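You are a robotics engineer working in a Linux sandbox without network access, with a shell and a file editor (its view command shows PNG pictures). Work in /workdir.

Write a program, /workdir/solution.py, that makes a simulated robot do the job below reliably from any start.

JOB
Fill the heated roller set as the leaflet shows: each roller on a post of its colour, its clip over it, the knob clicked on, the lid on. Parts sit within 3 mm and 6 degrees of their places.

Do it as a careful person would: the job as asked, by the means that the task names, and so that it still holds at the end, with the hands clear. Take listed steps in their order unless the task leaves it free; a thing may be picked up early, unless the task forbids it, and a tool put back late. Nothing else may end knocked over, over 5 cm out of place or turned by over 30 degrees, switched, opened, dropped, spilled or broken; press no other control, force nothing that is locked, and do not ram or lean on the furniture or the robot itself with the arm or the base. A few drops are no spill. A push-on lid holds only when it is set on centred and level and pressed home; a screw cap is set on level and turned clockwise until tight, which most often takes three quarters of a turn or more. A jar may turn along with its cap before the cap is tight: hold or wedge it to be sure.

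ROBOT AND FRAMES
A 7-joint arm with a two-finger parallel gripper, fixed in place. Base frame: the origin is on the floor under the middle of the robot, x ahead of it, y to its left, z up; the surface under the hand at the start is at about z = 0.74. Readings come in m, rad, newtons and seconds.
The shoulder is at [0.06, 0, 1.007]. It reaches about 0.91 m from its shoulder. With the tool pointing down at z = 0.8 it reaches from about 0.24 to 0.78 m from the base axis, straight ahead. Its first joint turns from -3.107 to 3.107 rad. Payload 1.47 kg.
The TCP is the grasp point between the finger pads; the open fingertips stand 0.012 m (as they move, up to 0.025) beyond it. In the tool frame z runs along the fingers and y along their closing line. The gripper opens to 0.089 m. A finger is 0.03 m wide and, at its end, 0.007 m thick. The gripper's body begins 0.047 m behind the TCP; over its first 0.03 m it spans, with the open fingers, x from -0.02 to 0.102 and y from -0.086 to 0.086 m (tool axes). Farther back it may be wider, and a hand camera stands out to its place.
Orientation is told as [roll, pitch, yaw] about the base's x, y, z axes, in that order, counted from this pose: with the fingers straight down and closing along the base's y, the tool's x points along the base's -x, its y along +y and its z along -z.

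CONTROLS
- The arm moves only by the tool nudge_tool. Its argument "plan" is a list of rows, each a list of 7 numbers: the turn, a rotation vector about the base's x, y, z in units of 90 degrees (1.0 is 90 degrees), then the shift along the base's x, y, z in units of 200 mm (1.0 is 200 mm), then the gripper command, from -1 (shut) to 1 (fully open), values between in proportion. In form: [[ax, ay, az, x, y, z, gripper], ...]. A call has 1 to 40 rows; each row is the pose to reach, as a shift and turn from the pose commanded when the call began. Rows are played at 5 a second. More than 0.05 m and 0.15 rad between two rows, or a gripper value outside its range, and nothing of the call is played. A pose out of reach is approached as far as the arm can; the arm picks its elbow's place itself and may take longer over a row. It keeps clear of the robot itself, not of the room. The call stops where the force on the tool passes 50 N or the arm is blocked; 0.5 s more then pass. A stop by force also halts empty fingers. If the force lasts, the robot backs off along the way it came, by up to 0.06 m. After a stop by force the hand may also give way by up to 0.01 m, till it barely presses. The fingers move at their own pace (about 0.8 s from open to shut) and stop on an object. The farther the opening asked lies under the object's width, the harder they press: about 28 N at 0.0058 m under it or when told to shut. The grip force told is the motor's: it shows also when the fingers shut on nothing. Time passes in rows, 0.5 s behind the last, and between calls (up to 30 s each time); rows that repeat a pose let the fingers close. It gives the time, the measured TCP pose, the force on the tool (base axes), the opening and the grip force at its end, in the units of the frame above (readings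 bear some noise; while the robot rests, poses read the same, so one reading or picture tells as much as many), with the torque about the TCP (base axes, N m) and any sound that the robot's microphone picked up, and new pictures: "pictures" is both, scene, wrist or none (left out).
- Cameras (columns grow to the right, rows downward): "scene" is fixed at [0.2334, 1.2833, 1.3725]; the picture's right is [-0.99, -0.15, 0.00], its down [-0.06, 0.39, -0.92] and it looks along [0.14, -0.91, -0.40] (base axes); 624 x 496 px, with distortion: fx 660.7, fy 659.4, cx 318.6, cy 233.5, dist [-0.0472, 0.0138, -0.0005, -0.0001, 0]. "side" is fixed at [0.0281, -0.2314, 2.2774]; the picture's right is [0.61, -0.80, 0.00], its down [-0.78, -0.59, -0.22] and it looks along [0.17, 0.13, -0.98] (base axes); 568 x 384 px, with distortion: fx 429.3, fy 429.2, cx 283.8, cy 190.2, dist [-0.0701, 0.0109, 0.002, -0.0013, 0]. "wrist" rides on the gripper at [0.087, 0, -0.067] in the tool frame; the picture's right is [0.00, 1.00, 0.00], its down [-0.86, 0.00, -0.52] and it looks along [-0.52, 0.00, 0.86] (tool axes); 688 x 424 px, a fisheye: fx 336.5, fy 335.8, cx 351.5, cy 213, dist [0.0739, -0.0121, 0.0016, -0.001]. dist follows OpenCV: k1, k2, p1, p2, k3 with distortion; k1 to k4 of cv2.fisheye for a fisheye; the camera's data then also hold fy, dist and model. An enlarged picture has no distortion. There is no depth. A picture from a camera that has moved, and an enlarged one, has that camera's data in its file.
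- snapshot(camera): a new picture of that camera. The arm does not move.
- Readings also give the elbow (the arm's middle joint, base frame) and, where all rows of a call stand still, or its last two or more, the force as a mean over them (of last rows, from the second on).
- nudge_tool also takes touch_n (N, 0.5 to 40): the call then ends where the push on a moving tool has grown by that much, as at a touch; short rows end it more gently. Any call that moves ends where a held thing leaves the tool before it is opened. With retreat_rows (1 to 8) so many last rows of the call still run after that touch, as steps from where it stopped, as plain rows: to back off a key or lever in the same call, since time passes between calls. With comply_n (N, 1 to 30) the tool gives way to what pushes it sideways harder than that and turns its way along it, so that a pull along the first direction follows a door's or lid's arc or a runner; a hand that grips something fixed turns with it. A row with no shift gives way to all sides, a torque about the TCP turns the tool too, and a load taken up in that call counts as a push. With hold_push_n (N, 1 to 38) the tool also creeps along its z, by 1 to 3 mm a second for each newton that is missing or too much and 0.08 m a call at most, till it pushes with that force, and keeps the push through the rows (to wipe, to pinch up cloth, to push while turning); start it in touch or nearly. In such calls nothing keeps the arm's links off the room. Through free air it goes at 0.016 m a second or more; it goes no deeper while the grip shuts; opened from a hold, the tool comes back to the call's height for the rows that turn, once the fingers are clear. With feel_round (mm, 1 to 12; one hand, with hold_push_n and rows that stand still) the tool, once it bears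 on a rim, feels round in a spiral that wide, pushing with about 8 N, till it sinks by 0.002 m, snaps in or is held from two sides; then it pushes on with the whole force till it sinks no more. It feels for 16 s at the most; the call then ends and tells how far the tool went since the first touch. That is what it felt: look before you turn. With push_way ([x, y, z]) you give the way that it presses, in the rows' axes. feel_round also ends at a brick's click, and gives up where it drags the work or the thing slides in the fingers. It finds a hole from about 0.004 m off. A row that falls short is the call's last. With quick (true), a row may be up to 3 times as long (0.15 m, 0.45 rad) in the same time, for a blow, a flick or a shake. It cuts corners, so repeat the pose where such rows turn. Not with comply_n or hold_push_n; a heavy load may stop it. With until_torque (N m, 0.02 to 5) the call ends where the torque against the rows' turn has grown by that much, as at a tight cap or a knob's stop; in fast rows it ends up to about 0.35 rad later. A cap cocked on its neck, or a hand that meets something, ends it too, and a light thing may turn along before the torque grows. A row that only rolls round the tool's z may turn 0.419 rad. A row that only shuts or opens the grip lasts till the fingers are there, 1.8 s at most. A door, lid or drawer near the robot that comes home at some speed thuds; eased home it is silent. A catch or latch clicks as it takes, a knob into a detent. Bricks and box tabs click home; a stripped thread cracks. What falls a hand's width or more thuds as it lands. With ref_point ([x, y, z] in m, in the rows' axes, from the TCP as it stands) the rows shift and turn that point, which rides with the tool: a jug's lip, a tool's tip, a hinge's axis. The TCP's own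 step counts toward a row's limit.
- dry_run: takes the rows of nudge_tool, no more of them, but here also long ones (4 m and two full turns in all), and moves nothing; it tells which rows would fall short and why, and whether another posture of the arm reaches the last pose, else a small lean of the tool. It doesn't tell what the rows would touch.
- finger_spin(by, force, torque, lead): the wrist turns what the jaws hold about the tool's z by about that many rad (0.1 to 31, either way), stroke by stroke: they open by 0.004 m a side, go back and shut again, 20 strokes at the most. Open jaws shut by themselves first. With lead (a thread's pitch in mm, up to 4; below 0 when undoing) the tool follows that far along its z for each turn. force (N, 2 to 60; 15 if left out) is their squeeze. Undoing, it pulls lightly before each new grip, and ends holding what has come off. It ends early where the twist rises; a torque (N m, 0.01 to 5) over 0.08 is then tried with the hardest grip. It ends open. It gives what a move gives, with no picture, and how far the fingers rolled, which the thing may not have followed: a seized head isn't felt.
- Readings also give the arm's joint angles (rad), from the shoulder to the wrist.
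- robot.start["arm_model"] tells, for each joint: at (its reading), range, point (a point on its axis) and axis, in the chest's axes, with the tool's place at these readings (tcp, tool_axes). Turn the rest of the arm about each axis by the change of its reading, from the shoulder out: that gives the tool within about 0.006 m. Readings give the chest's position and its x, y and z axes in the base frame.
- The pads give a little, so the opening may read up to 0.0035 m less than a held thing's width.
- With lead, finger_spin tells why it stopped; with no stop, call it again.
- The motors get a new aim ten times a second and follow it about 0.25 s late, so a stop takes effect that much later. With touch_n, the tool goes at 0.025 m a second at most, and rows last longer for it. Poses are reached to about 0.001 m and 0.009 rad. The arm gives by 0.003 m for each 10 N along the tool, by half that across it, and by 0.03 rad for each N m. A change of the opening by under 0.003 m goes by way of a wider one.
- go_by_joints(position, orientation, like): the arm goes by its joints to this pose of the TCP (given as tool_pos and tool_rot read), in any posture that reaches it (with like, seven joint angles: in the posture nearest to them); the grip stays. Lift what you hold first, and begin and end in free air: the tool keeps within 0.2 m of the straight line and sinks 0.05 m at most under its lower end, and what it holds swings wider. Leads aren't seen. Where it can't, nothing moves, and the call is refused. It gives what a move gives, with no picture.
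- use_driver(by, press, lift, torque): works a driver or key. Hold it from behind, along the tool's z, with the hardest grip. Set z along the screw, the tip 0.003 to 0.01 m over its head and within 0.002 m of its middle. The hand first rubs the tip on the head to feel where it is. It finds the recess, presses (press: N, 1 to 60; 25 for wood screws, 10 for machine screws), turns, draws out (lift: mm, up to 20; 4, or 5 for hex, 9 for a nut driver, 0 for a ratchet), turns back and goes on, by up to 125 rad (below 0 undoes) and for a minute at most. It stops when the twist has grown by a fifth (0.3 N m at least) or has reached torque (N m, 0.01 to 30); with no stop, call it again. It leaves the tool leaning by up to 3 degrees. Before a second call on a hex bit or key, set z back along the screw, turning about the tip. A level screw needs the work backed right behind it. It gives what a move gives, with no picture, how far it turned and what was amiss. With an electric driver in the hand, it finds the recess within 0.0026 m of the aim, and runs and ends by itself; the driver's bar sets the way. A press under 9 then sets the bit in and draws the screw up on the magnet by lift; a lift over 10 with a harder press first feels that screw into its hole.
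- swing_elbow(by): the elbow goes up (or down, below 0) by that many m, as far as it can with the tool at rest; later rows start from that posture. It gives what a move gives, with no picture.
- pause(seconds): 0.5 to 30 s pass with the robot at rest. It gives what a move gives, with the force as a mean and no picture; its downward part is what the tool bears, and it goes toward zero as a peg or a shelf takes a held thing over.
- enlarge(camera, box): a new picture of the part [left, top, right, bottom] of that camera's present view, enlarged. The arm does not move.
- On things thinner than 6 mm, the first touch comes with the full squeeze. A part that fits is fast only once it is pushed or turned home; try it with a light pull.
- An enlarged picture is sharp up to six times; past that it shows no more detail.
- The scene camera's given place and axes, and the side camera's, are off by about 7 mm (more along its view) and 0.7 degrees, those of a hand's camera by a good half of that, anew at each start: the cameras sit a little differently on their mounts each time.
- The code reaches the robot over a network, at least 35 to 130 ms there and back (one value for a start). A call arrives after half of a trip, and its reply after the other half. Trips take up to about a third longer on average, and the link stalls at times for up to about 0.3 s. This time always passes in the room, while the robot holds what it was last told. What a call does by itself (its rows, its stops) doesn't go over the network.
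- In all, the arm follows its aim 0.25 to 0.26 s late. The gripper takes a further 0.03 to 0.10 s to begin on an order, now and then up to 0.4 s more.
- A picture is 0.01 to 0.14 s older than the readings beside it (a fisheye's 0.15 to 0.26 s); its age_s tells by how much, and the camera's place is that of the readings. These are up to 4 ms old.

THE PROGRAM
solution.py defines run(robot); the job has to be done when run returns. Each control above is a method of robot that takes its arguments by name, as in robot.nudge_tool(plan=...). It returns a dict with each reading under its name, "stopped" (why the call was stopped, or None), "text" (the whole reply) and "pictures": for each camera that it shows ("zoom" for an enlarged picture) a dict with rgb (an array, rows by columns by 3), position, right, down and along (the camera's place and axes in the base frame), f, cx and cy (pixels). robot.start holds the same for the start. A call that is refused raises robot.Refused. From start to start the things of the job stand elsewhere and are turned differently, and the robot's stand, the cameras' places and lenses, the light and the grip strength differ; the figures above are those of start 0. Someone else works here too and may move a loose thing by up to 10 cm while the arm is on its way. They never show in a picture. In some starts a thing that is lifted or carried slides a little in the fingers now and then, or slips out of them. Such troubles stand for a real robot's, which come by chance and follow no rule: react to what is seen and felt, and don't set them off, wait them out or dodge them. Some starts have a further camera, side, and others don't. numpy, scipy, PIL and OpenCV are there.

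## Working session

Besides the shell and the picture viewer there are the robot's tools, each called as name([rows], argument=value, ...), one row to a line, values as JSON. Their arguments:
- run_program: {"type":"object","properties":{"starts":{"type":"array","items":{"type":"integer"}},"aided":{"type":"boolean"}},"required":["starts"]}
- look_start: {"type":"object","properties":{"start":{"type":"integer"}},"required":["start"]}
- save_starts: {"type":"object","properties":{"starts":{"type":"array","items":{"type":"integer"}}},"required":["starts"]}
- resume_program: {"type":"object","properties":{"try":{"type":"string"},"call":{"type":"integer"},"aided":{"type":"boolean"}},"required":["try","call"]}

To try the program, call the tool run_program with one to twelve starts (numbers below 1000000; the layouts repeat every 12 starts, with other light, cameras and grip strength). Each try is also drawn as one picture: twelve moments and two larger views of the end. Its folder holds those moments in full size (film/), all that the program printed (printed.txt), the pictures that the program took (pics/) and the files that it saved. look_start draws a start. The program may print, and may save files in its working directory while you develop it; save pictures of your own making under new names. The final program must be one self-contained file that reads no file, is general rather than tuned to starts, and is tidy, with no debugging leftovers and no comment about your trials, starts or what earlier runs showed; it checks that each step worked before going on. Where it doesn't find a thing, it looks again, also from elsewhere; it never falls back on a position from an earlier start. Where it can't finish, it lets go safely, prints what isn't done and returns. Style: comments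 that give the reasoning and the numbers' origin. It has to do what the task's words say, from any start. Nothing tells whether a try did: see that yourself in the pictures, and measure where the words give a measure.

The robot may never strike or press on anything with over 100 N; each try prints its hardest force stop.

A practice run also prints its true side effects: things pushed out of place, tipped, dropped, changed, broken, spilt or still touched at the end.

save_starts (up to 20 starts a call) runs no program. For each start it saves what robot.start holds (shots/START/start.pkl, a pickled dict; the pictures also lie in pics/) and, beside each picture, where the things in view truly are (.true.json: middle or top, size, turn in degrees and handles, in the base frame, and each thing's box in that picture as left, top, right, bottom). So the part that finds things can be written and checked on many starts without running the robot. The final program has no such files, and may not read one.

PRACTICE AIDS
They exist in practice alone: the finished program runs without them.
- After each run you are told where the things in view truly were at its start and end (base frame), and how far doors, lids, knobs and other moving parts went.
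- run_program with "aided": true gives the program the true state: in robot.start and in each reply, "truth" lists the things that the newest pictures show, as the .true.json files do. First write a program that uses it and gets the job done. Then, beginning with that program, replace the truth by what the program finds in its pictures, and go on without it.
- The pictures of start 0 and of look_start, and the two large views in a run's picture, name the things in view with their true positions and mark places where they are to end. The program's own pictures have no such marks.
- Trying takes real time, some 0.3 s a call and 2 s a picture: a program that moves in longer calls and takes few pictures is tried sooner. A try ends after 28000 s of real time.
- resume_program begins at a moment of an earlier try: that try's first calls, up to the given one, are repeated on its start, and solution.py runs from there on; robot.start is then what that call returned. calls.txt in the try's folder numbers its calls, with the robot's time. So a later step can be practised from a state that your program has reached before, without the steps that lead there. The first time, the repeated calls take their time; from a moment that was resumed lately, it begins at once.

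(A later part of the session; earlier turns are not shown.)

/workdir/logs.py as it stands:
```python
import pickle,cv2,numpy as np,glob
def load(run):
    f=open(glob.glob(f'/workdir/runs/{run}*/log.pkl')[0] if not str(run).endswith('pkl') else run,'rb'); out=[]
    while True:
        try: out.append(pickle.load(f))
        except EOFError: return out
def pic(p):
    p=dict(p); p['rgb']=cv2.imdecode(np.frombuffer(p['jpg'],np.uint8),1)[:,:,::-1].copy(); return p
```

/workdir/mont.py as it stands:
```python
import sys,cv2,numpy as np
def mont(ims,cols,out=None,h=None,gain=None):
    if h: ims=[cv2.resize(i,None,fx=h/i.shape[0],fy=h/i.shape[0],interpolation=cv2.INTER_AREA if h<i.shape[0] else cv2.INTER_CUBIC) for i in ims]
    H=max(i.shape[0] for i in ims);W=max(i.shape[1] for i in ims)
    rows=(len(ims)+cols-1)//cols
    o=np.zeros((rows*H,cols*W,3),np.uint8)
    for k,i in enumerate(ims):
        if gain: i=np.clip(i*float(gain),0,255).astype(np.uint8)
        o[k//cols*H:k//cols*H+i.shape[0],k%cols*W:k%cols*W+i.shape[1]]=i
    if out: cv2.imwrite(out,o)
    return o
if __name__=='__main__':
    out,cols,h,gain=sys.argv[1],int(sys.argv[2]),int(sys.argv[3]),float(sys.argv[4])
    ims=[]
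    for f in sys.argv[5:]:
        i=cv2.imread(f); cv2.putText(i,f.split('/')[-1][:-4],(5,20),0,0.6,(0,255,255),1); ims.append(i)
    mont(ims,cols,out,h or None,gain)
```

```bash
cd /workdir && cat src/g_job.py
```

```text
# ---------------------------------------------------------------- the job

class Stuck(Exception):
    """The job can't go on."""


class Job:
    def __init__(self, robot):
        self.arm, self.rng = Arm(robot), np.random.default_rng(0)
        self.table = None
        self.failed_grasps = []  # poses of the tool
        self.seats_in_doubt = False  # whether a seat that counts as free may be filled

    def log(self, *words):  #D
        arm = self.arm  #D
        print(arm.robot._n, arm.reply["time"], *words, "| F", arm.reply["wrist_force"], "w", arm.width, arm.reply["stopped"] or "", flush=True)  #D

    def to_do(self):
        return [seat for seat in SEATS if not self.table or seat not in self.table.filled]

    # ------------------------------------------------------------ getting about

    def rise(self, speed=0.15):
        arm = self.arm
        pose = aloft(arm.aim, bulk(arm.width, arm.held))
        if pose.p[2] > arm.aim.p[2] + 0.005:
            arm.move(pose, speed=speed)

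    def travel(self, pose, posture=None):
        """Goes to a pose by way of the cruising height. False if it can't be reached."""
        arm, goal = self.arm, self.arm.model.solve(pose, posture, 0.15 if posture is None else 0.05)
        if goal is None:
            return False
        if near(arm.aim, pose, 0.03, 0.2):
            return arm.move(pose)
        self.rise()
        if self.table:
            for via in Planner(arm, self.table).route(goal, bulk(arm.width, arm.held)):
                self.log("via", np.round(via, 2))  #D
                arm.swing(arm.model.forward(via)[0], via)
        return arm.swing(pose, goal)

    # ------------------------------------------------------------ looking

    def survey(self, offset=0.0):
        """Pictures of all that the arm can reach, from two arcs 0.48 above the table."""
        arm, views = self.arm, []
        stations = list(enumerate(np.radians(np.arange(-80, 101, 15)) + offset))
        for n, bearing in stations[::1 if arm.model.bearing(arm.tool.p) < 0.2 else -1]:
            radius, lean = (0.44, 0.45) if n % 2 else (0.62, 0.66)
            R = tool_axes(np.pi + bearing, lean)
            eye = arm.model.shoulder * [1, 1, 0] + radius * heading(bearing) + (TABLE + 0.48) * UP
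            if self.travel(Pose(R, eye - R @ arm.camera.mount.p)):
                views.append(arm.overview())
        return views

    def look_round(self, place):
        """Pictures of one part of the table, from four sides."""
        arm, views = self.arm, []
        bearing = arm.model.bearing(place)
        away = np.clip(np.linalg.norm((place - arm.model.shoulder)[:2]), 0.42, 0.64)
        for out, aside in ((-0.02, 0.13), (0.1, 0.06), (0.1, -0.06), (-0.02, -0.13)):
            eye = arm.model.shoulder * [1, 1, 0] + turn(bearing * UP) @ [away + out, aside, TABLE + 0.4]
            ahead = np.arctan2((place - eye) @ heading(bearing), 0.4)
            R = tool_axes(np.pi + bearing, np.clip(0.4 + ahead, 0.15, 1.0))
            if self.travel(Pose(R, eye - R @ arm.camera.mount.p)):
                views.append(arm.overview())
        return views

    def close_ups(self, point, distance, lean, frame):
        """Enlarged pictures of a point that take in the points of `frame`: each from another side,
        the nearest side first."""
        arm = self.arm
        for yaw in yaw_of(arm.tool) + np.pi + np.array([0, 1.6, -1.6, 3.1, 0.8, -0.8, 2.4, -2.4]):
            if self.travel(aloft(arm.viewpoint(point, distance, yaw, lean), bulk(arm.width, arm.held))):
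                if not arm.held and arm.opening < OPEN:
                    arm.move(opening=OPEN)
                yield arm.close_up(frame)

    def get_to_know(self):
        """Finds the heater, calibrates the camera on it, then finds all else."""
        arm, views = self.arm, []
        arm.move(arm.aim.shifted(UP * max(TABLE + 0.38 - arm.aim.p[2], 0)), opening=OPEN)  # over the leaflet
        for offset in (0.0, -0.65, 0.65):
            views += self.survey(offset)
            spotted = [spot_heater(view, view.pose.p, 0.25, TABLE + DECK_HEIGHT, np.arange(0, 2 * np.pi, 0.1))
                       for view in views[-13:]]
            heater, score = max(spotted, key=lambda pair: pair[1], default=(None, 0))
            self.log("heater", score)  #D
            if score < 0.3:
                continue
            close = []
            for yaw, lean, distance in ((2.6, 0, 0.26), (1.3, 0.6, 0.24), (0, -0.1, 0.27), (-1.3, 0.43, 0.32), (-2.6, 0, 0.3)):
                if self.travel(arm.viewpoint(heater.p, distance, arm.model.bearing(heater.p) + np.pi + yaw, lean)):
                    close.append(arm.close_up(heater.p + 0.11 * heading(np.arange(12) * np.pi / 6)))
            arm.camera.balance(close + best_views(views, heater.p, 1), heater)
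            for view in views:
                view.forget()
            heater, error = calibrate(arm.camera, heater, close + best_views(views, heater.p, 7))
            self.log("calibrated", round(error, 5), np.round(heater.p, 4), round(np.degrees(yaw_of(heater)), 2))  #D
            arm.robot.note("cal", (arm.camera.gain, arm.camera.error.R, arm.camera.error.p, heater.R, heater.p))  #D
            if error < 0.0005:
                self.table = Table(heater, views, self.rng)
                return
        raise Stuck("the heater wasn't found")

    def search(self, place=None):
        """Takes stock anew, round one place or everywhere."""
        self.log("SEARCH", place)  #D
        self.rise()
        self.arm.move(opening=OPEN)
        if place is None:
            self.table.take_stock(self.survey(self.rng.uniform(-0.26, 0.26)))
        else:
            self.table.take_stock(self.look_round(place), place, 0.3)

    def find_heater_again(self):
        """For a heater that has been moved: looks up to 0.15 round its last place."""
        table = self.table
        around = table.heater.p + 0.25 * heading(np.arange(12) * np.pi / 6)
        for view in self.close_ups(table.heater.p, 0.42, GAZE_LEAN, around):
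            pose, score = spot_heater(view, table.heater.p, 0.15, table.heater.p[2], np.arange(0, 2 * np.pi, 0.05))
            self.log("HEATER AGAIN", score, pose.p)  #D
            if score > 0.1:
                table.move_heater(refine(pose, [DECK], [view], (0.016, 0.01, 0.005), 3 * ON_TABLE)[0])
                if pose := table.fit_heater([view], self.arm.held):
                    return table.move_heater(pose)
        raise Stuck("the heater is no longer to be seen")

    def look_down_on(self, seat):
        """Pictures of the deck from straight above a seat. Each one brings the heater's pose up to
        date, for it slides a little as parts are put on."""
        table = self.table
        for just_found in (False, True):
            frame = table.heater.out(DECK.pose.out((DECK.shape.half + 0.015) * CORNERS))
            foot = table.heater.out(seat.pose.p * [1, 1, 0])
            for view in self.close_ups(foot, 0.25, GAZE_LEAN, frame):
                pose = table.fit_heater([view], self.arm.held)
                if not (pose or just_found):
                    break
                table.move_heater(pose or table.heater)
                self.arm.robot.note("down", (table.heater.R, table.heater.p, SEATS.index(seat), [SEATS.index(s) for s in table.filled]))  #D
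                yield view
            self.find_heater_again()

    def inspect(self, seat):
        """The roller or clip as it sits on its seat, or None if two looks show none."""
        table, seen = self.table, None
        table.mark(seat, True)
        for view in itertools.islice(self.look_down_on(seat), 2):
            part = table.seated(seat)
            if seat.kind == "clip":
                top = part.pose.out((part.shape.radius + 0.006) * part.shape.arc + part.shape.half * UP)
                seen = locate_on_roller(part, self.arm.close_up(top))
            else:
                marked, unmarked = coverage(part, [view], [])
                seen = part if marked > 3 * unmarked else None  # the bare disc would fill under half of it
            if seen:
                break
        self.log("inspected", seat, seat.pose.p[0], bool(seen))  #D
        table.mark(seat, bool(seen))
        return seen

    def look_closely(self, thing):
        """A loose thing as it shows from just above it, or None if it isn't there."""
        others = self.table.others(thing)
        views = [self.arm.close_up(thing.pose.out((thing.shape.half + 0.012) * CORNERS))]
        seen = settle(thing, views, others, (0.005, 0.003, 0.0015, 0.001))
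        if seen.match < 0.55:
            anew = recognise(views, thing.colour, (thing.kind,), thing.pose.p, others, self.rng)
            self.log("  anew", round(seen.match, 2), round(anew.match, 2), np.round((anew.pose.p - thing.pose.p) * 1e3, 1))  #D
            seen = anew if anew.match > seen.match + 0.15 else seen
        if seen.pose.R[:, 2] @ thing.pose.R[:, 2] < 0:
            seen.pose = seen.pose @ Pose(END_OVER_END)
        self.log("look", np.round((seen.pose.p - thing.pose.p) * 1e3, 1), np.round(np.degrees(rotvec_of(seen.pose.R @ thing.pose.R.T)), 1), round(seen.match, 2))  #D
        self.arm.robot.note("look", (seen.kind, seen.colour, seen.pose.R, seen.pose.p, thing.pose.R, thing.pose.p))  #D
        return seen if seen.match > 0.15 else None

    # ------------------------------------------------------------ taking a part

    def hover(self, thing, grasp):
        """Brings the open fingers to 0.015 above a thing."""
        pose, hand = thing.pose @ grasp.tool, bulk(grasp.opening)
        over = thing.cloud()[:, 2].max() + 0.015 - pose.out(hand)[:, 2].min()
        return (self.travel(aloft(pose, hand), grasp.posture)
                and self.arm.move(pose.shifted(over * UP), opening=grasp.opening, touch_n=5))

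    def grip(self, thing, grasp):
        """Lowers the fingers round a thing and shuts them. True if they stop at its width."""
        arm, pose = self.arm, thing.pose @ grasp.tool
        arm.move(pose.shifted((arm.aim.p - pose.p - 0.005) * UP), pose, touch_n=5)
        self.log("down", np.round((arm.tool.p - pose.p) * 1e3, 1))  #D
        if np.linalg.norm(arm.tool.p - pose.p) > 0.005:
            return False
        arm.move(opening=0)
        self.log("shut", np.round((arm.tool.p - pose.p) * 1e3, 1), round(grasp.width, 4))  #D
        if abs(arm.width - grasp.width) > 0.005:
            arm.move(opening=grasp.opening)
            return False
        return True

    def pick(self, thing, grasp):
        """True when the part is in the hand."""
        arm, table = self.arm, self.table
        self.log("PICK", thing, np.round(thing.pose.p, 3), "tilt", round(np.degrees(thing.tilt())), "hand", round(np.degrees(angle_between((thing.pose @ grasp.tool).R[:, 2], -UP))), "cost", round(grasp.cost, 2), round(grasp.opening, 3))  #D
        arrived = self.hover(thing, grasp)
        seen = self.look_closely(thing) if arrived else None
        table.loose.remove(thing)
        if seen and not near(seen.pose, thing.pose, 0.005, 0.17):
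            table.loose.append(seen)  # the grasp has to be chosen anew
            return False
        if seen and self.grip(seen, grasp):
            arm.held = seen.at(arm.tool.inverse() @ seen.pose)
            arm.held.pose.p[1] = 0  # the pads centre it
            return True
        if seen or not arrived:
            self.failed_grasps.append(thing.pose @ grasp.tool)
        self.search(thing.pose.p)
        return False

    # ------------------------------------------------------------ putting it down

    def let_go(self, opening):
        self.arm.held = None
        self.arm.move(opening=opening)
        self.rise(0.1)

    def carry_to(self, landing):
        """Brings the held part over its landing. Gives the tool's pose for setting it down there, or
        None if the part has slid, or the heater moved, so far that the landing must be chosen anew."""
        arm, table, before = self.arm, self.table, self.arm.held
        above, heater = aloft(landing.pose @ before.pose.inverse(), bulk(arm.width, before)), table.heater
        if not self.travel(above, landing.posture):
            return None
        if landing.seat and before.kind != "lid":  # the lid hides the heater
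            pose = table.fit_heater([arm.overview()], before)
            if not (pose and near(pose, heater, 0.003, 0.03)):
                next(self.look_down_on(landing.seat), None)
                if not (near(table.heater, heater, 0.001, 0.01) and self.travel(above, landing.posture)):
                    return None
        around = arm.tool.out(before.pose.out((before.shape.half + 0.01) * CORNERS))
        view = arm.overview() if before.kind == "lid" else arm.close_up(around)
        arm.held = locate_in_hand(before, view, table.others(), self.rng)
        self.log("in hand", np.round((arm.held.pose.p - before.pose.p) * 1e3, 1), np.round(np.degrees(rotvec_of(arm.held.pose.R @ before.pose.R.T)), 1), round(arm.held.match, 2))  #D
        arm.robot.note("held", (before.kind, before.colour, arm.held.pose.R, arm.held.pose.p, before.pose.R, before.pose.p, table.heater.R, table.heater.p, [SEATS.index(s) for s in table.filled]))  #D
        return landing.pose @ arm.held.pose.inverse() if near(arm.held.pose, before.pose, 0.005, 0.07) else None

    def lower(self, goal, force):
        """Goes straight down on a pose till the push is this hard. It aims past the pose, since the
        arm gives by 0.3 mm a newton. Tells how far above the pose it ended."""
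        arm, past = self.arm, 0.002 + 0.0003 * force
        arm.move(goal.shifted((arm.aim.p - goal.p - 0.01) * UP), goal.shifted(-past * UP), touch_n=force)
        self.log("lowered", np.round((arm.tool.p - goal.p) * 1e3, 1), arm.sounds[-12:])  #D
        return arm.tool.p[2] - goal.p[2]

    def seat_part(self, goal):
        """Puts the held part on its seat, feeling for the way in if it bears on a rim. True if it
        went all the way down. Over about 15 N, parts would slide in the fingers."""
        arm = self.arm
        rim = 0.02 if arm.held.colour == "dark" else 0.07  # shaft and deck are 0.01 high, rollers 0.062
        if 0.003 < self.lower(goal, 10) < rim:
            arm.move(hold=5, hold_push_n=10, feel_round=3, push_way=[0, 0, -1])
            self.log("felt", np.round((arm.tool.p - goal.p) * 1e3, 1), arm.sounds[-12:])  #D
        return arm.tool.p[2] - goal.p[2] < 0.005

    def press(self, seat):
        """Presses the knob or the lid home with the shut fingers. Tells how far it then stands proud."""
        arm, part = self.arm, self.table.seated(seat)
        top, hand = part.pose.out(part.shape.half * UP), arm.aim.out(bulk(0.0))
        goal = arm.aim.shifted(top - hand[hand[:, 2] < hand[:, 2].min() + 0.001].mean(0))
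        arm.move(arm.aim.shifted(UP * max(goal.p[2] + 0.02 - arm.aim.p[2], 0)))
        arm.move(opening=0)
        proud = self.lower(goal, 20)
        if seat.kind == "lid": arm.move(goal.shifted(0.02 * UP)); self.lower(goal, 38)  #D
        arm.move(goal.shifted(0.02 * UP), speed=0.1)
        return proud

    def set_on_table(self, goal, opening):
        arm = self.arm
        self.lower(goal, 5)
        part = arm.held.at(top_up(arm.tool @ arm.held.pose))
        self.let_go(opening)
        self.table.loose.append(part)

    def deliver(self, width, tries):
        """Brings the held part to a seat, which it gives. Where the grasp doesn't suit one, or so
        many tries have failed, it sets the part on the table to be taken anew."""
        arm = self.arm
        for _ in range(7):
            self.rise()
            landing = Planner(arm, self.table).landing(arm.held, width, seats=tries > 0)
            self.log("landing", landing and (round(landing.cost, 2), landing.seat and landing.seat.pose.p[0], np.round(landing.pose.p, 3)))  #D
            if landing is None:
                break
            goal = self.carry_to(landing)
            if goal and not landing.seat:
                return self.set_on_table(goal, width + 0.016)
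            if goal and self.seat_part(goal):
                self.let_go(width + LET_GO)
                return landing.seat
            if goal:
                tries, self.seats_in_doubt = tries - 1, True
        return self.put_down_anyhow()

    def put_down_anyhow(self):
        """Lowers the held part on a free spot with the hand upright, however it hangs in the fingers."""
        arm = self.arm
        self.log("ANYHOW")  #D
        points = bulk(arm.width, arm.held)
        for spot in Planner(arm, self.table).spots:
            if self.travel(aloft(Pose(tool_axes(np.pi + arm.model.bearing(spot)), spot), points)):
                break
        self.set_on_table(arm.aim.shifted((TABLE - arm.aim.out(points)[:, 2].min()) * UP), OPEN)

    # ------------------------------------------------------------ checking

    def check_clip(self, seat, share):
        """Sees that a clip is on, and sets it right if it is off by more than this share of the
        3 mm and 6 degrees allowed."""
        arm, table = self.arm, self.table
        for _ in range(3):
            clip = self.inspect(seat)
            if not clip or near(clip.pose, table.seated(seat).pose, 0.003 * (share + 0.2), np.radians(6) * share):
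                return
            table.mark(seat, False)
            grasp = Planner(arm, table).grasp(clip)
            table.mark(seat, True)
            self.log("STRAIGHTEN", grasp and grasp.cost)  #D
            if grasp and self.hover(clip, grasp) and self.grip(clip, grasp):
                arm.move(table.heater @ seat.pose @ grasp.tool)
                self.let_go(grasp.width + LET_GO)

    def press_home(self, seat):
        """The knob is on when it has clicked, the lid when its handle is as low as it should be: with
        one side on the deck, that stands 4 mm higher. Otherwise the part counts as loose again."""
        part = self.table.seated(seat)
        for _ in range(2):
            if seat.kind == "lid" or not self.arm.clicked:
                proud = self.press(seat)
            if abs(proud) < 0.003 if seat.kind == "lid" else self.arm.clicked:
                return self.table.mark(seat, True)
        self.table.loose.append(part.at(part.pose.shifted(proud * UP)))

    def check_free_seats(self, part):
        """A roller or clip may be on a seat without that being known: it may have fallen onto it."""
        self.seats_in_doubt = False
        for seat in self.table.free_seats(part) * (part.colour != "dark"):
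            self.inspect(seat)

    def check_rows(self):
        """True if all nine clips are still on, and so the rollers in them."""
        for seat in SEATS:
            if seat.kind == "clip":
                self.check_clip(seat, 0.65)
        return self.to_do()[0].colour == "dark"

    # ------------------------------------------------------------ the steps

    def choose(self, things, seats=True):
        """The one of these things that is best to take, and the grasp for it; or None."""
        planner, options = Planner(self.arm, self.table), []
        for thing in things:
            shunned = [pose.R for pose in self.failed_grasps if np.linalg.norm(pose.p - thing.pose.p) < 0.05]
            if grasp := planner.grasp(thing, shunned, seats):
                options.append((thing, grasp))
        return min(options, key=lambda option: option[1].cost, default=None)

    def move_part(self, thing, grasp, tries):
        """Takes a part, brings it to a seat or a free spot, and sees how that went."""
        arm, table = self.arm, self.table
        try:
            seat = self.pick(thing, grasp) and self.deliver(grasp.width, tries)
        except Dropped:
            self.log("DROPPED", np.round(arm.tool.p, 3), arm.sounds[-8:])  #D
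            place = arm.tool.p
            self.let_go(grasp.width + LET_GO)
            if np.linalg.norm((place - table.heater.p)[:2]) < 0.12:
                self.check_free_seats(thing)
            return self.search(place)
        if not seat:
            return
        if seat.kind == "roller":
            self.inspect(seat)
        elif seat.kind == "clip":
            self.check_clip(seat, 0.55)
        else:
            self.press_home(seat)

    def advance(self, part):
        """Does the next thing toward seating a part of this sort."""
        table = self.table
        candidates = [thing for thing in table.loose if part.like(thing)]
        if not candidates:
            self.check_free_seats(part)
            for _ in range(3):
                if not table.free_seats(part) or any(map(part.like, table.loose)):
                    return
                self.search()
            if not any(map(part.like, table.loose)):
                raise Stuck(f"a {part} wasn't found")
        elif choice := self.choose(candidates):
            self.move_part(*choice, tries=1 if part.kind == "lid" else 2)
            if self.seats_in_doubt:
                self.check_free_seats(part)
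        else:  # hemmed in: clear a neighbour away, or else look at it anew
            self.log("NO GRASP", part)  #D
            place = candidates[0].pose.p
            neighbours = [t for t in table.loose if t not in candidates and t.whole()[-1].distance(place) < 0.07]
            if choice := self.choose(neighbours, seats=False):
                self.move_part(*choice, tries=0)
            else:
                table.loose.remove(candidates[0])
                self.search(place)

    def work(self):
        """Goes through the leaflet's steps, and no farther than one that can't be done."""
        self.get_to_know()
        efforts = collections.Counter()
        while self.to_do():
            part = self.to_do()[0]
            efforts[str(part)] += 1
            if efforts[str(part)] > (10 if part.colour == "dark" else 22):
                raise Stuck(f"a {part} couldn't be put on")
            if part.colour != "dark" or not self.table.lid_is_off() or self.check_rows():
                self.advance(part)

    def finish(self):
        """Leaves the hand empty and well above everything."""
        arm = self.arm
        try:
            if arm.held:
                self.put_down_anyhow()
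        except Dropped:
            self.let_go(OPEN)
        self.rise()
        arm.move(arm.aim.shifted(0.06 * UP), opening=OPEN)


def run(robot):
    robot = _Rec(robot)  #D
    job = Job(robot)
    try:
        job.work()
    except (Stuck, robot.Refused) as trouble:
        print("Stopped:", trouble)
    except Exception:  #D
        import traceback; print(traceback.format_exc())  #D
    job.finish()
    left = collections.Counter(map(str, job.to_do()))
    print("Not done: " + ", ".join(f"{name} ({count})" for name, count in left.items()) if left else "All done.")
    print("real", _tm.time() - robot._t0, " " * 3000)  #D
```

```bash
cd /workdir && cat src/rec.py; cat ev.sh ln.sh show.sh; cat ed.py
```

```text
# ---- development recorder
import pickle as _pk, time as _tm
class _Rec:
    def __init__(s, robot):
        s._r=robot; s.start=robot.start; s.Refused=robot.Refused; s._f=open('log.pkl','wb'); s._n=0; s._t0=_tm.time(); s._save('start',{},robot.start,0)
    def _save(s,name,kw,r,dt):
        d=dict(r); d['pictures']={c:{**{k:v for k,v in p.items() if k!='rgb'},'jpg':cv2.imencode('.jpg',p['rgb'][:,:,::-1],[cv2.IMWRITE_JPEG_QUALITY,95,cv2.IMWRITE_JPEG_SAMPLING_FACTOR,cv2.IMWRITE_JPEG_SAMPLING_FACTOR_444])[1].tobytes()} for c,p in (r.get('pictures') or {}).items()}
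        _pk.dump((s._n,name,kw,d,dt),s._f); s._f.flush()
    def note(s,name,obj):
        _pk.dump((s._n,'note',name,obj,0),s._f); s._f.flush()
    def __getattr__(s,name):
        f=getattr(s._r,name)
        def call(**kw):
            t=_tm.time(); s._n+=1
            try: r=f(**kw)
            except s.Refused as e:
                print('   [refused]',s._n,name,e); s._save(name,kw,{'refused':str(e)},_tm.time()-t); raise
            s._save(name,kw,r,_tm.time()-t); return r
        return call
#!/bin/bash
# main events of a run
./show.sh $1 ${2:-110} | grep -E "PICK|DROP|SEARCH|AGAIN|STRAIGHT|ANYHOW|NO GRASP|inspected.*False|felt|anew|Stopped|done|Error|lid seen|gone|real" | sed 's/ w 0.*//'
#!/bin/bash
# lines of a run between two call numbers
./show.sh $1 ${4:-130} | awk -v a=$2 -v b=$3 '/^[0-9]+ /{n=$1} n>=a && n<=b'
#!/bin/bash
grep -v '^ *$' runs/$1/printed.txt | grep -v '^[a-z_ ]*[a-z]:\|^joints allow\|^stopped in\|^the tool went' | sed 's/| F.*\] w /w /; s/np.float64//g; s/array//g; s/stopped in row \([0-9]*\): the force on the tool changed.*/TOUCH/' | cut -c1-${2:-170}
def sub(p,pairs):
    p='/workdir/src/'+p; s=open(p).read()
    for a,b in pairs:
        if isinstance(a,tuple): a=s[s.index(a[0]):s.index(a[1],s.index(a[0]))]
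        assert s.count(a)==1,(p,a[:60],s.count(a)); s=s.replace(a,b)
    open(p,'w').write(s)
```

```bash
cd /workdir && ./ln.sh 017_start17 100 175 150; ls runs/017_start17; tail -30 runs/017_start17/printed.txt | cut -c1-200
```

```text
104 166.4 inspected purple roller 0.0 True w 0.0889 
104 166.4 PICK purple roller [0.17  0.59  0.778] tilt 0 hand 0 cost 0.36 0.052 w 0.0889 
109 177.9 look [ 0.   0.4 -0.7] [ 0.  0. -0.] 0.86 w 0.0516 
110 180.3 down [-0.3  0.5 -0.1] w 0.0516 
111 181.5 shut [-0.4  0.9  0.4] 0.036 w 0.035 
112 183.2 landing ((0.14), (-0.06), ([0.502, 0.285, 0.819])) w 0.035 
   heater [0.11 0.49] 0.5 1.0
116 187.2 in hand [ 1.3  0.6 -1.2] [-0.  -0.4 -0. ] 0.97 w 0.035 
117 192.6 lowered [-0.3 -0.5  0. ]  w 0.035 TOUCH
   heater [-0.11  0.  ] 0.2 1.0
124 202.1 inspected purple roller -0.06 True w 0.089 
124 202.1 PICK purple roller [0.069 0.387 0.759] tilt 85 hand 55 cost 2.14 0.052 w 0.089 
   [refused] 126 go_by_joints it found no way there; nothing moved
   [refused] 128 go_by_joints it found no way there; nothing moved
129 210.0 SEARCH [0.06867025 0.38689573 0.75908291] w 0.089 
   [refused] 131 go_by_joints it found no way there; nothing moved
   [refused] 133 go_by_joints it found no way there; nothing moved
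   saw purple roller [0.0695 0.3882 0.7578] 88 0.79 1
144 226.0 PICK purple roller [0.07  0.388 0.758] tilt 88 hand 28 cost 2.12 0.052 w 0.089 
149 237.8 look [ 0.1 -0.1 -0.8] [ 1.8 -1.5  0.5] 0.91 w 0.0519 
150 240.6 down [ 0.  -0.3  0.6] w 0.0519 
151 242.3 shut [-0.3 -0.5  0.5] 0.036 w 0.0348 
152 244.7 landing ((1.27), (0.06), ([0.425, 0.194, 0.819])) w 0.0348 
152 244.7 via [ 0.82 -0.29  0.01  2.23  0.11  1.27 -2.06] w 0.0348 
   heater [ 0.52 -0.29] -1.4 0.97
158 252.2 in hand [ 0.3  0.7 -1.4] [-0.1 -1.4 -0.1] 0.92 w 0.0348 
159 257.6 lowered [-0.7 -0.3  1.2]  w 0.0348 TOUCH
   heater [ 0.43 -0.01] -0.8 1.0
166 266.0 inspected purple roller 0.06 True w 0.0888 
166 266.0 PICK purple clip [0.24 0.22 0.77] tilt 0 hand 0 cost 0.97 0.058 w 0.0888 
171 275.8 look [-0.   0.8 -1.3] [-0.  -0.   0.7] 0.84 w 0.0582 
172 278.4 down [ 0.5 -1.1  0.3] w 0.0582 
173 280.1 shut [ 0.4 -1.4 -0. ] 0.0416 w 0.0411 
174 281.8 landing ((2.03), (0.0), ([0.463, 0.239, 0.816])) w 0.0411 
   heater [-0.16 -0.38] 0.5 1.0
calls.txt
film
film.png
log.pkl
pics
printed.txt
solution.py
576 911.8 inspected purple clip 0.06 True | F [-0.8, -0.1, -0.2] w 0.0892 
   heater [-0.51 -0.29] -0.1 0.99
   ring 0.73 [-0.3  0.1] [-1.  -0.2] 0.1 99
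580 915.9 inspected teal clip -0.06 True | F [0.1, 0.4, 0.9] w 0.0892 
   heater [ 0.21 -0.01] -0.3 1.0
   ring 0.72 [-0.8  0.4] [-1.3  0.5] 0.2 99
584 919.0 inspected teal clip 0.0 True | F [-1.1, 0.7, -0.2] w 0.0892 
   heater [0.39 0.  ] 0.2 0.99
   ring 0.73 [-0.7 -0.3] [-1.1 -0.7] 0.1 99
588 922.2 inspected teal clip 0.06 True | F [-0.5, 0.3, 0.4] w 0.0892 
   heater [-0.61 -0.13] -0.1 1.0
   ring 0.74 [0.1 0.5] [-0.4  0. ] -1.2 98
592 925.7 inspected pink clip -0.06 True | F [-0.6, -0.1, 0.4] w 0.0892 
   heater [ 0.06 -0.26] 0.0 1.0
   ring 0.72 [-0.5  0.8] [-1.4  1.1] 0.2 98
596 929.0 inspected pink clip 0.0 True | F [0.1, 0.1, -0.5] w 0.0892 
   heater [ 0.52 -0.05] -0.1 1.0
   ring 0.73 [-0.4  0.4] [-0.5 -0. ] -0.1 99
600 932.8 inspected pink clip 0.06 True | F [0.0, 0.4, -0.2] w 0.0892 
600 932.8 PICK lid [0.738 0.125 0.839] tilt 0 hand 15 cost 1.49 0.031 | F [0.0, 0.4, -0.2] w 0.0892 
605 941.2 look [ 0.5 -0.5  0.1] [ 0.3 -0.1  0. ] 0.74 | F [0.1, -0.5, -0.1] w 0.0311 
606 943.5 down [-1.2  1.3 -1.2] | F [-0.2, -0.3, 0.2] w 0.0311 
607 944.7 shut [-1.1  1.3 -1. ] 0.015 | F [0.6, 0.0, 0.0] w 0.016 
608 946.5 landing (np.float64(0.13), np.float64(0.0), array([0.429, 0.269, 0.871])) | F [0.6, 0.3, -1.8] w 0.016 
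611 950.5 in hand [ 1.4  0.7 -0.6] [-0.  -0.6  0.2] 0.84 | F [-0.6, 0.3, -2.1] w 0.016 
612 956.1 lowered [ 0.9 -1.1  1.6] snap | F [0.7, 1.3, 0.3] w 0.016 stopped in row 4: the force on the tool changed by as much as was asked; the commanded pose now lies on the row's line, as far along
617 962.8 lowered [1.3 2.7 0.3] snap | F [-1.9, -1.9, 13.1] w 0.0 
619 965.6 lowered [0.3 1.8 0. ] snap | F [-7.0, -4.8, 22.6] w 0.0 
All done.
real 782.3448061943054                                                                                                                                                                                  
```

```bash
cd /workdir && cat u17.py; cat dev.py; ls; df -h . | tail -1; du -sh runs
```

```text
from dev import *
# pictures by call number: run:n,n[:colour]
ims=[]; S=int(sys.argv[1])
for a in sys.argv[2:]:
    run,ns,*col=a.split(':'); L,cam,H,V,N=rundata(run)
    for n0 in map(int,ns.split(',')):
        v=min(V,key=lambda v:abs(v.n-n0)); im=draw(v,[])
        if col: cv2.drawContours(im,cv2.findContours(v.map('mask',col[0]),cv2.RETR_LIST,1)[0],-1,(0,255,255),1)
        if v.dist is not None: im=im[:,132:556]
        ims.append(label(cv2.resize(im,(S,S),interpolation=cv2.INTER_AREA),run[9:]+':'+str(v.n)))
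k=min(1600//S,len(ims))
while len(ims)%k: ims.append(ims[0]*0)
cv2.imwrite('v/a.png',np.vstack([np.hstack(ims[i:i+k]) for i in range(0,len(ims),k)]))
import glob,json,time,pickle,sys
for f in sorted(glob.glob('/workdir/src/[a-k]_*.py')):
    exec(compile(open(f).read(),f,'exec'))
import logs
from mont import mont
np.set_printoptions(precision=2,suppress=True,linewidth=200)
def meas(r): return Pose(Rotation.from_euler('xyz',r['tool_rot']).as_matrix()@TOOL_ZERO,r['tool_pos'])
def dataset(s):
    L=logs.load(glob.glob(f'/workdir/runs/009_start{s}/log.pkl')[0]); st=L[0][3]
    cam=Camera(st['pictures']['wrist'],meas(st)); G=[]
    for n,name,kw,r,dt in L[1:]:
        if name=='note': G.append((r,[])); continue
        for c,p in r['pictures'].items(): G[-1][1].append(View(logs.pic(p),cam,0.089))
    return st,cam,G
def draw(view,things,gamma=0.7,scale=1):
    im=np.clip(255*(view.rgb[:,:,::-1]/np.percentile(view.rgb,99.5))**gamma,0,255).astype(np.uint8).copy()
    if scale!=1: im=cv2.resize(im,None,fx=scale,fy=scale,interpolation=cv2.INTER_CUBIC)
    for t in things:
        P=t.pose.out(t.shape.outline(t.pose.into(view.pose.p))[0]); px=(view.project(P)+.5)*scale-.5
        for u,v in np.round(px).astype(int):
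            if 0<=u<im.shape[1] and 0<=v<im.shape[0]: im[v:v+1+(view.dist is None),u:u+1+(view.dist is None)]=(0,255,255) if t.kind!='clip' else (0,255,0)
    return im
def masks(v):
    im=(draw(v,[])*0.6).astype(np.uint8)
    for c,col in (('dark',(0,255,255)),('purple',(255,0,120)),('teal',(200,255,0)),('pink',(120,80,255))):
        im[(v.map('mask',c)>0)]=col
    im[v.map('clear')==0]//=3
    return im
def caldata(s):
    st,cam,G=dataset(s); g,R,p,HR,Hp=pickle.load(open('/workdir/cal.pkl','rb'))[s]; cam.gain=g; cam.error=Pose(R,p); return st,cam,G,Pose(HR,Hp)
def truthing(t):
    c=dict(s='pink',m='teal',l='purple')[t['name'][0]]; k=t['name'].split()[-1]
    return Thing(k,c,SHAPES[k,c],Pose(turn(np.radians(t['yaw'])*UP),t['centre']))
KN=np.array([(286,-574),(566,-62),(403,-237),(537,79),(668,-56),(502,1),(642,85),(590,140),(641,70),(270,-526),(288,-388),(716,-98)])/1e3
HN=np.array([(592,-387),(700,132),(560,-366),(853,94),(874,116),(744,131),(791,162),(764,195),(697,195),(596,-488),(590,-445),(819,117)])/1e3
def crop(v,P,h,things=(),scale=4,im=None):
    im=draw(v,things,scale=scale) if im is None else cv2.resize(im,None,fx=scale,fy=scale,interpolation=0)
    c=(v.project(np.array(P))+.5)*scale
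    return cv2.getRectSubPix(im,(int(2*h*scale),)*2,(float(round(c[0]))-.5,float(round(c[1]))-.5))
def rundata(run):
    """camera, heater, list of (n,name,kw,reply,view) and notes"""
    L=logs.load(glob.glob(f'/workdir/runs/{run}/log.pkl')[0]); st=L[0][3]
    cam=Camera(st['pictures']['wrist'],meas(st)); V=[]; N=[]; H=None
    for n,name,kw,r,dt in L[1:]:
        if name=='note':
            if kw=='cal': cam.gain=r[0]; cam.error=Pose(r[1],r[2]); H=Pose(r[3],r[4])
            N.append((n,kw,r,len(V))); continue
        if 'grip_width' in r: w=r['grip_width']
        for c,p in r.get('pictures',{}).items():
            v=View(logs.pic(p),cam,w); v.n=n; v.truth=r.get('truth'); V.append(v)
    return L,cam,H,V,N
def label(im,s): cv2.putText(im,str(s),(4,18),0,0.55,(0,0,255),2); return im
build.sh
cal.pkl
cal0.py
cal_wrist.pkl
cal_zoom.pkl
calls.py
dev.py
ed.py
ev.sh
exp1.py
g.py
ln.sh
logs.py
mk.py
mont.py
pics
runs
shots
show.sh
solution.py
src
src_v1
start0
t1.py
t2.py
t3.py
t4.py
t5.py
t6.py
t7.py
t8.py
t9.py
tab0.pkl
tab1.pkl
tab10.pkl
tab11.pkl
tab2.pkl
tab3.pkl
tab4.pkl
tab5.pkl
tab6.pkl
tab7.pkl
tab8.pkl
tab9.pkl
u1.py
u10.py
u11.py
u12.py
u13.py
u14.py
u15.py
u16.py
u17.py
u18.py
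u19.py
u2.py
u20.py
u21.py
u22.py
u23.py
u24.py
u3.py
u4.py
u5.py
u6.py
u7.py
u8.py
u9.py
v
/dev/vda        252G  3.8G   78G   5% /
2.4G	runs
```

```bash
cd /workdir && cat calls.py; python calls.py 017_start17:124-135 | cut -c1-500
```

```text
import sys,logs
for a in sys.argv[1:]:
    run,ns=a.split(':'); L=logs.load(f'/workdir/runs/{run}/log.pkl'); want=set()
    for x in ns.split(','):
        x=list(map(int,x.split('-'))); want|=set(range(x[0],x[-1]+1))
    for n,name,kw,r,dt in L:
        if n in want and name!='note': print(n,name[:6],*[r[k] for k in ('refused','time','tool_pos','tool_rot','wrist_force','mean force','grip_width','finger_force','the tool went since the first touch','heard') if k in r],(r.get('stopped') or '')[8:50])
124 enlarg 
125 go_by_ 204.7 [0.305, 0.4195, 0.9721] [-0.255, 0.754, 2.588] [-0.6, -0.2, -0.5] 0.089 0.1 
126 go_by_ it found no way there; nothing moved 
127 nudge_ 208.4 [0.0726, 0.3796, 0.9219] [-0.042, 0.957, -2.403] [-0.6, -0.1, -1.0] 0.089 0.0 
128 go_by_ it found no way there; nothing moved 
129 pause 210.0 [0.073, 0.3799, 0.922] [-0.042, 0.957, -2.407] [0.6, -0.4, 0.0] [-0.06, -0.2, 0.11] 0.089 0.0 
130 nudge_ 210.9 [0.0731, 0.3799, 0.922] [-0.042, 0.957, -2.407] [0.2, -0.5, -0.2] [-0.09, 0.18, 0.06] 0.089 0.1 
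131 go_by_ it found no way there; nothing moved 
132 nudge_ 214.1 [-0.0622, 0.347, 1.0453] [-0.004, 0.365, -1.595] [0.4, -0.1, 0.3] 0.089 0.0 
133 go_by_ it found no way there; nothing moved 
134 pause 215.7 [-0.0624, 0.3469, 1.0454] [-0.002, 0.365, -1.595] [-0.1, 0.1, -0.1] [0.11, -0.24, 0.1] 0.089 0.0 
135 snapsh 
```

View /workdir/runs/017_start17/film.png

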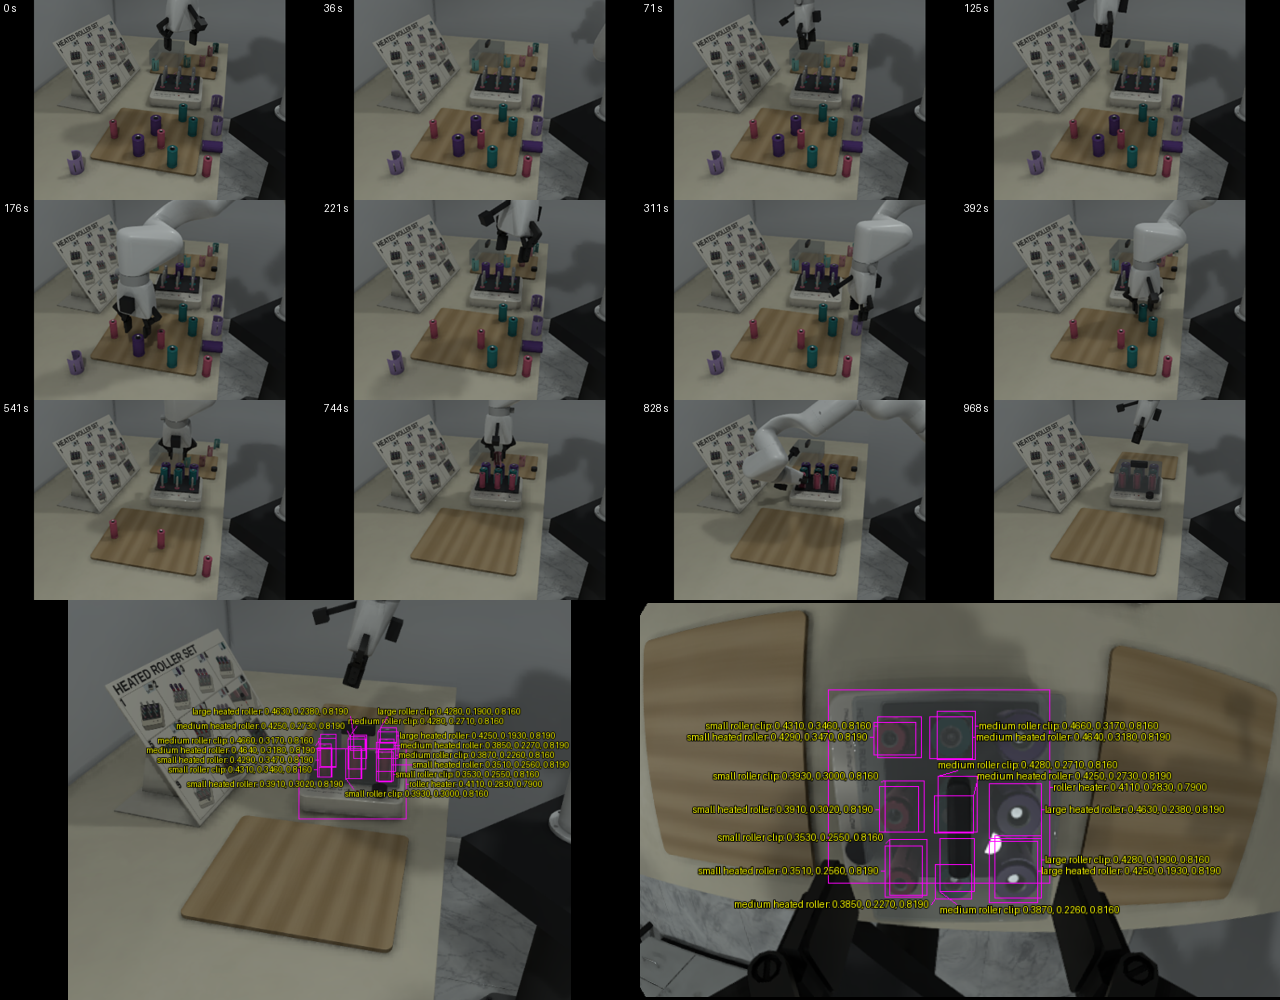

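```bash
cd /workdir && for r in runs/01[1-7]_*; do awk -v r=$r '/PICK/{n++; p=$4" "$5} /DROPPED/{print r, "pick#" n, p, $0}' $r/printed.txt | cut -c1-130; done; ls runs | tr '\n' ' '
```

```text
runs/011_start5 pick#1 purple roller 65 115.0 DROPPED [0.229 0.496 0.946]  | F [0.3, 0.2, -0.4] w 0.0 stopped in row 5: the held t
runs/012_start0 pick#3 purple roller 108 185.8 DROPPED [0.534 0.432 0.92 ] thud | F [0.2, 1.5, 2.8] w 0.0001 the held thing left t
runs/012_start5 pick#1 purple roller 65 112.6 DROPPED [0.229 0.496 0.949]  | F [-0.4, -0.2, 0.2] w 0.0001 stopped in row 5: the he
runs/013_start1 pick#20 pink clip 536 901.4 DROPPED [0.158 0.472 0.923] thud | F [-0.8, 0.1, -0.1] w 0.0 
runs/013_start1 pick#23 lid [0.697 673 1064.9 DROPPED [0.697 0.123 0.998] snap | F [0.5, 0.1, 0.3] w 0.0002 stopped in row 5: the 
runs/013_start1 pick#24 lid [0.699 731 1130.3 DROPPED [0.698 0.123 0.996] snap | F [-0.7, -1.0, -0.1] w 0.0001 stopped in row 5: t
runs/013_start10 pick#15 pink roller 373 594.5 DROPPED [ 0.457 -0.04   0.947] thud | F [0.7, 0.7, 1.7] w 0.0003 
runs/013_start3 pick#27 pink clip 937 1451.1 DROPPED [0.214 0.454 0.935] thud | F [0.2, 0.2, -0.1] w 0.0001 
runs/013_start3 pick#29 pink clip 1042 1592.6 DROPPED [0.214 0.454 0.796] thud | F [0.5, -0.2, 0.1] w 0.0 stopped in row 5: the he
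runs/017_start17 pick#1 purple roller 65 111.2 DROPPED [0.228 0.496 0.95 ]  | F [-0.2, -0.1, -0.2] w 0.0 stopped in row 5: the hel
runs/017_start23 pick#2 purple roller 86 143.0 DROPPED [0.485 0.356 0.946] thud | F [0.2, -0.7, 0.4] w 0.0 the held thing left the
runs/017_start23 pick#15 pink roller 405 652.3 DROPPED [0.496 0.202 0.948] thudthud | F [-1.0, -0.4, -0.4] w 0.0001 the held thing
002_start1 003_start0 004_start0 005_start0 006_start0 009_start0 009_start1 009_start10 009_start11 009_start2 009_start3 009_start4 009_start5 009_start6 009_start7 009_start8 009_start9 010_start4 010_start7 010_start9 011_start0 011_start1 011_start10 011_start11 011_start2 011_start3 011_start4 011_start5 011_start6 011_start7 011_start8 011_start9 012_start0 012_start5 013_start0 013_start1 013_start10 013_start2 013_start3 013_start6 014_start2 015_start2 016_start2 017_start16 017_start17 017_start19 017_start20 017_start21 017_start23 
```

```bash
cd /workdir && cat exp1.py; cat t6.py; tail -42 runs/017_start17/calls.txt | cut -c1-150 | head -12; grep -n "PICK knob\|PICK lid" runs/017_*/printed.txt | cut -c1-140
```

```text
import numpy as np
def run(robot):
    G=lambda w:w/0.0445-1; C=np.array([0.4103,-0.1028,0.8]); S={'r':robot.start}
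    def go(name,rows,**kw):
        r=S['r']=robot.nudge_tool(plan=rows,**kw)
        if name or r.get('heard'): print(' ',name,np.round((np.array(r['tool_pos'])-C)*1e3,1),r.get('mean force'),r['grip_width'],r.get('heard') or '',(r['stopped'] or '')[18:40],flush=True)
        return r.get('heard') or ''
    row=lambda z,g=-1,x=0,y=0:[0,0,0,x/0.2,y/0.2,z/0.2,g]
    def to(name,x,y,z,g,n=3,**kw):
        d=C+[x,y,z]-S['r']['tool_pos']; return go(name,[row(d[2],g,d[0],d[1])]*n,**kw)
    go('',[row(0,G(0.04))]); to('',0,0,0.016,G(0.04)); rng=np.random.default_rng(1)
    for i in range(16):
        to('',0,0,0.0105,G(0.04)); go('grip',[row(0)]); C[:2]=S['r']['tool_pos'][:2]
        go('',[row(0.02)]*2)
        a=rng.uniform(0,6.3); x,y=np.array([np.cos(a),np.sin(a)])*rng.uniform(0.001,0.0025); F=(10,25)[i%2]
        print(i,F)
        h=to('lower',x,y,0.007,-1,1,touch_n=10)
        if not h: h=go('feel',[row(0)]*6,hold_push_n=F,feel_round=3,push_way=[0,0,-1])
        down=S['r']['tool_pos'][2]<0.815; C[:2]=S['r']['tool_pos'][:2]
        h=go('',[row(0,G(0.036))]) or h
        if h!='snap':
            to('',0,0,0.032,G(0.036)); go('',[row(0,G(0.012))])
            h=to('PRESS',0,0,0.017,G(0.012),1,touch_n=12)
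            if not h: h=go('WIGGLE',[row(0,G(0.012))]*6,hold_push_n=20,feel_round=2,push_way=[0,0,-1])
            to('',0,0,0.032,G(0.012))
        go('',[row(0,G(0.04))]); to('',0,0,0.016,G(0.04))
    go('',[row(0.03,G(0.04))]*2)
from dev import *
import io,contextlib
class FakeArm:
    def __init__(s,st): s.model=Kinematics(st); s.joints=np.array([0.3,0,0,1.7,0,1.4,0])
def table_of(s):
    st,cam,G,H=caldata(s); sv=G[0][1]; rng=np.random.default_rng(0)
    f=io.StringIO()
    with contextlib.redirect_stdout(f): T=Table(H,sv,rng)
    return st,T,f.getvalue()
if __name__=='__main__':
  for s in map(int,sys.argv[1:]):
    t0=time.time(); st,T,txt=table_of(s); t1=time.time()
    print('start',s,len(T.loose),round(t1-t0,1),[(l.split()[1],l.split()[-2]) for l in txt.splitlines() if 'knob' in l or 'lid' in l or l.endswith(' 0')])
    P=Planner(FakeArm(st),T); print('  relief',round(time.time()-t1,1))
    im=np.clip((P.relief.heights[::2,::2,0]-0.72)*1500,0,255).astype(np.uint8); im=cv2.applyColorMap(im,cv2.COLORMAP_TURBO)
    for i,j in zip(*cells(T.level_places)): im[i//2,j//2]=255
    for i,j in zip(*cells(np.array(P.spots))): cv2.circle(im,(j//2,i//2),6,(255,255,255))
    cv2.imwrite(f'v/m{s}.png',im[::-1,::-1][:620,60:940])
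    for t in T.loose:
        t1=time.time(); g=P.grasp(t); dt=time.time()-t1
        if g is None: print('   NONE',t,t.pose.p,np.degrees(t.tilt())); continue
        if g.cost>1.6 or dt>2:
            l=P.landing(t.at(g.tool.inverse()),g.width)
            print('  ',t,t.pose.p,round(np.degrees(t.tilt())),'cost',round(g.cost,2),'tilt',round(np.degrees(angle_between((t.pose@g.tool).R[:,2],-UP))),round(np.degrees(angle_between((l.pose@g.tool).R[:,2],-UP))),'seat' if l.seat else 'table',round(g.width*1e3),round(g.opening*1e3),round(dt,1))
def quick(s):
    st,H,loose,lf,g,lp=pickle.load(open(f'/workdir/tab{s}.pkl','rb'))
    T=Table.__new__(Table); T.rng=np.random.default_rng(0); T.filled=[]; T.ground=np.float32(np.kron(g,np.ones((4,4)))); T.level_places=lp
    T.leaflet=[Thing('leaflet','white',LEAFLET,Pose(*a)) for a in lf]; T.loose=[Thing(k,c,SHAPES[k,c],Pose(R,p)) for k,c,R,p in loose]; T.move_heater(Pose(*H))
    return st,T
576 916.2 s enlarge
577 917.6 s go_by_joints
578 919.0 s pause
579 919.1 s enlarge
580 919.3 s enlarge
581 920.8 s go_by_joints
582 922.2 s pause
583 922.3 s enlarge
584 922.5 s enlarge
585 924.3 s go_by_joints
586 925.7 s pause
587 925.9 s enlarge
runs/017_start16/printed.txt:271:519 805.8 PICK knob [ 0.668 -0.058  0.748] tilt 0 hand 0 cost 1.6 0.046 | F [-0.7, -0.4, 0.8] w 0.0888 
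runs/017_start16/printed.txt:307:573 868.9 PICK lid [0.868 0.109 0.838] tilt 0 hand 45 cost 4.23 0.086 | F [-0.2, -0.6, -0.7] w 0.0889 
runs/017_start17/printed.txt:269:546 869.0 PICK knob [0.502 0.003 0.757] tilt 0 hand 0 cost 1.61 0.046 | F [1.1, -0.3, -0.2] w 0.0885 
runs/017_start17/printed.txt:305:600 932.8 PICK lid [0.738 0.125 0.839] tilt 0 hand 15 cost 1.49 0.031 | F [0.0, 0.4, -0.2] w 0.0892 
runs/017_start19/printed.txt:249:493 758.0 PICK knob [0.591 0.142 0.757] tilt 0 hand 0 cost 1.59 0.046 | F [-0.1, 0.6, -0.2] w 0.0888 
runs/017_start19/printed.txt:287:547 823.0 PICK lid [0.762 0.195 0.838] tilt 3 hand 12 cost 3.2 0.086 | F [0.1, -1.0, -0.2] w 0.0885 
runs/017_start20/printed.txt:284:555 873.0 PICK knob [0.642 0.07  0.756] tilt 0 hand 0 cost 1.61 0.046 | F [-0.1, 0.1, -0.4] w 0.0886 
runs/017_start20/printed.txt:322:609 935.5 PICK lid [0.697 0.194 0.839] tilt 0 hand 0 cost 0.45 0.031 | F [0.2, 0.0, 0.8] w 0.0889 
runs/017_start21/printed.txt:252:497 839.0 PICK knob [ 0.27  -0.53   0.749] tilt 7 hand 7 cost 1.04 0.046 | F [0.5, -0.4, -0.1] w 0.0889 
runs/017_start21/printed.txt:288:551 906.0 PICK lid [ 0.597 -0.487  0.839] tilt 0 hand 30 cost 1.96 0.031 | F [-0.3, -0.5, -0.2] w 0.0889 
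runs/017_start23/printed.txt:290:589 895.3 PICK knob [ 0.715 -0.098  0.756] tilt 0 hand 0 cost 1.64 0.046 | F [-0.6, 0.0, -0.3] w 0.0887 
runs/017_start23/printed.txt:325:642 951.1 PICK lid [0.82  0.119 0.838] tilt 0 hand 30 cost 1.99 0.031 | F [-0.5, -0.8, 0.9] w 0.0884 
```

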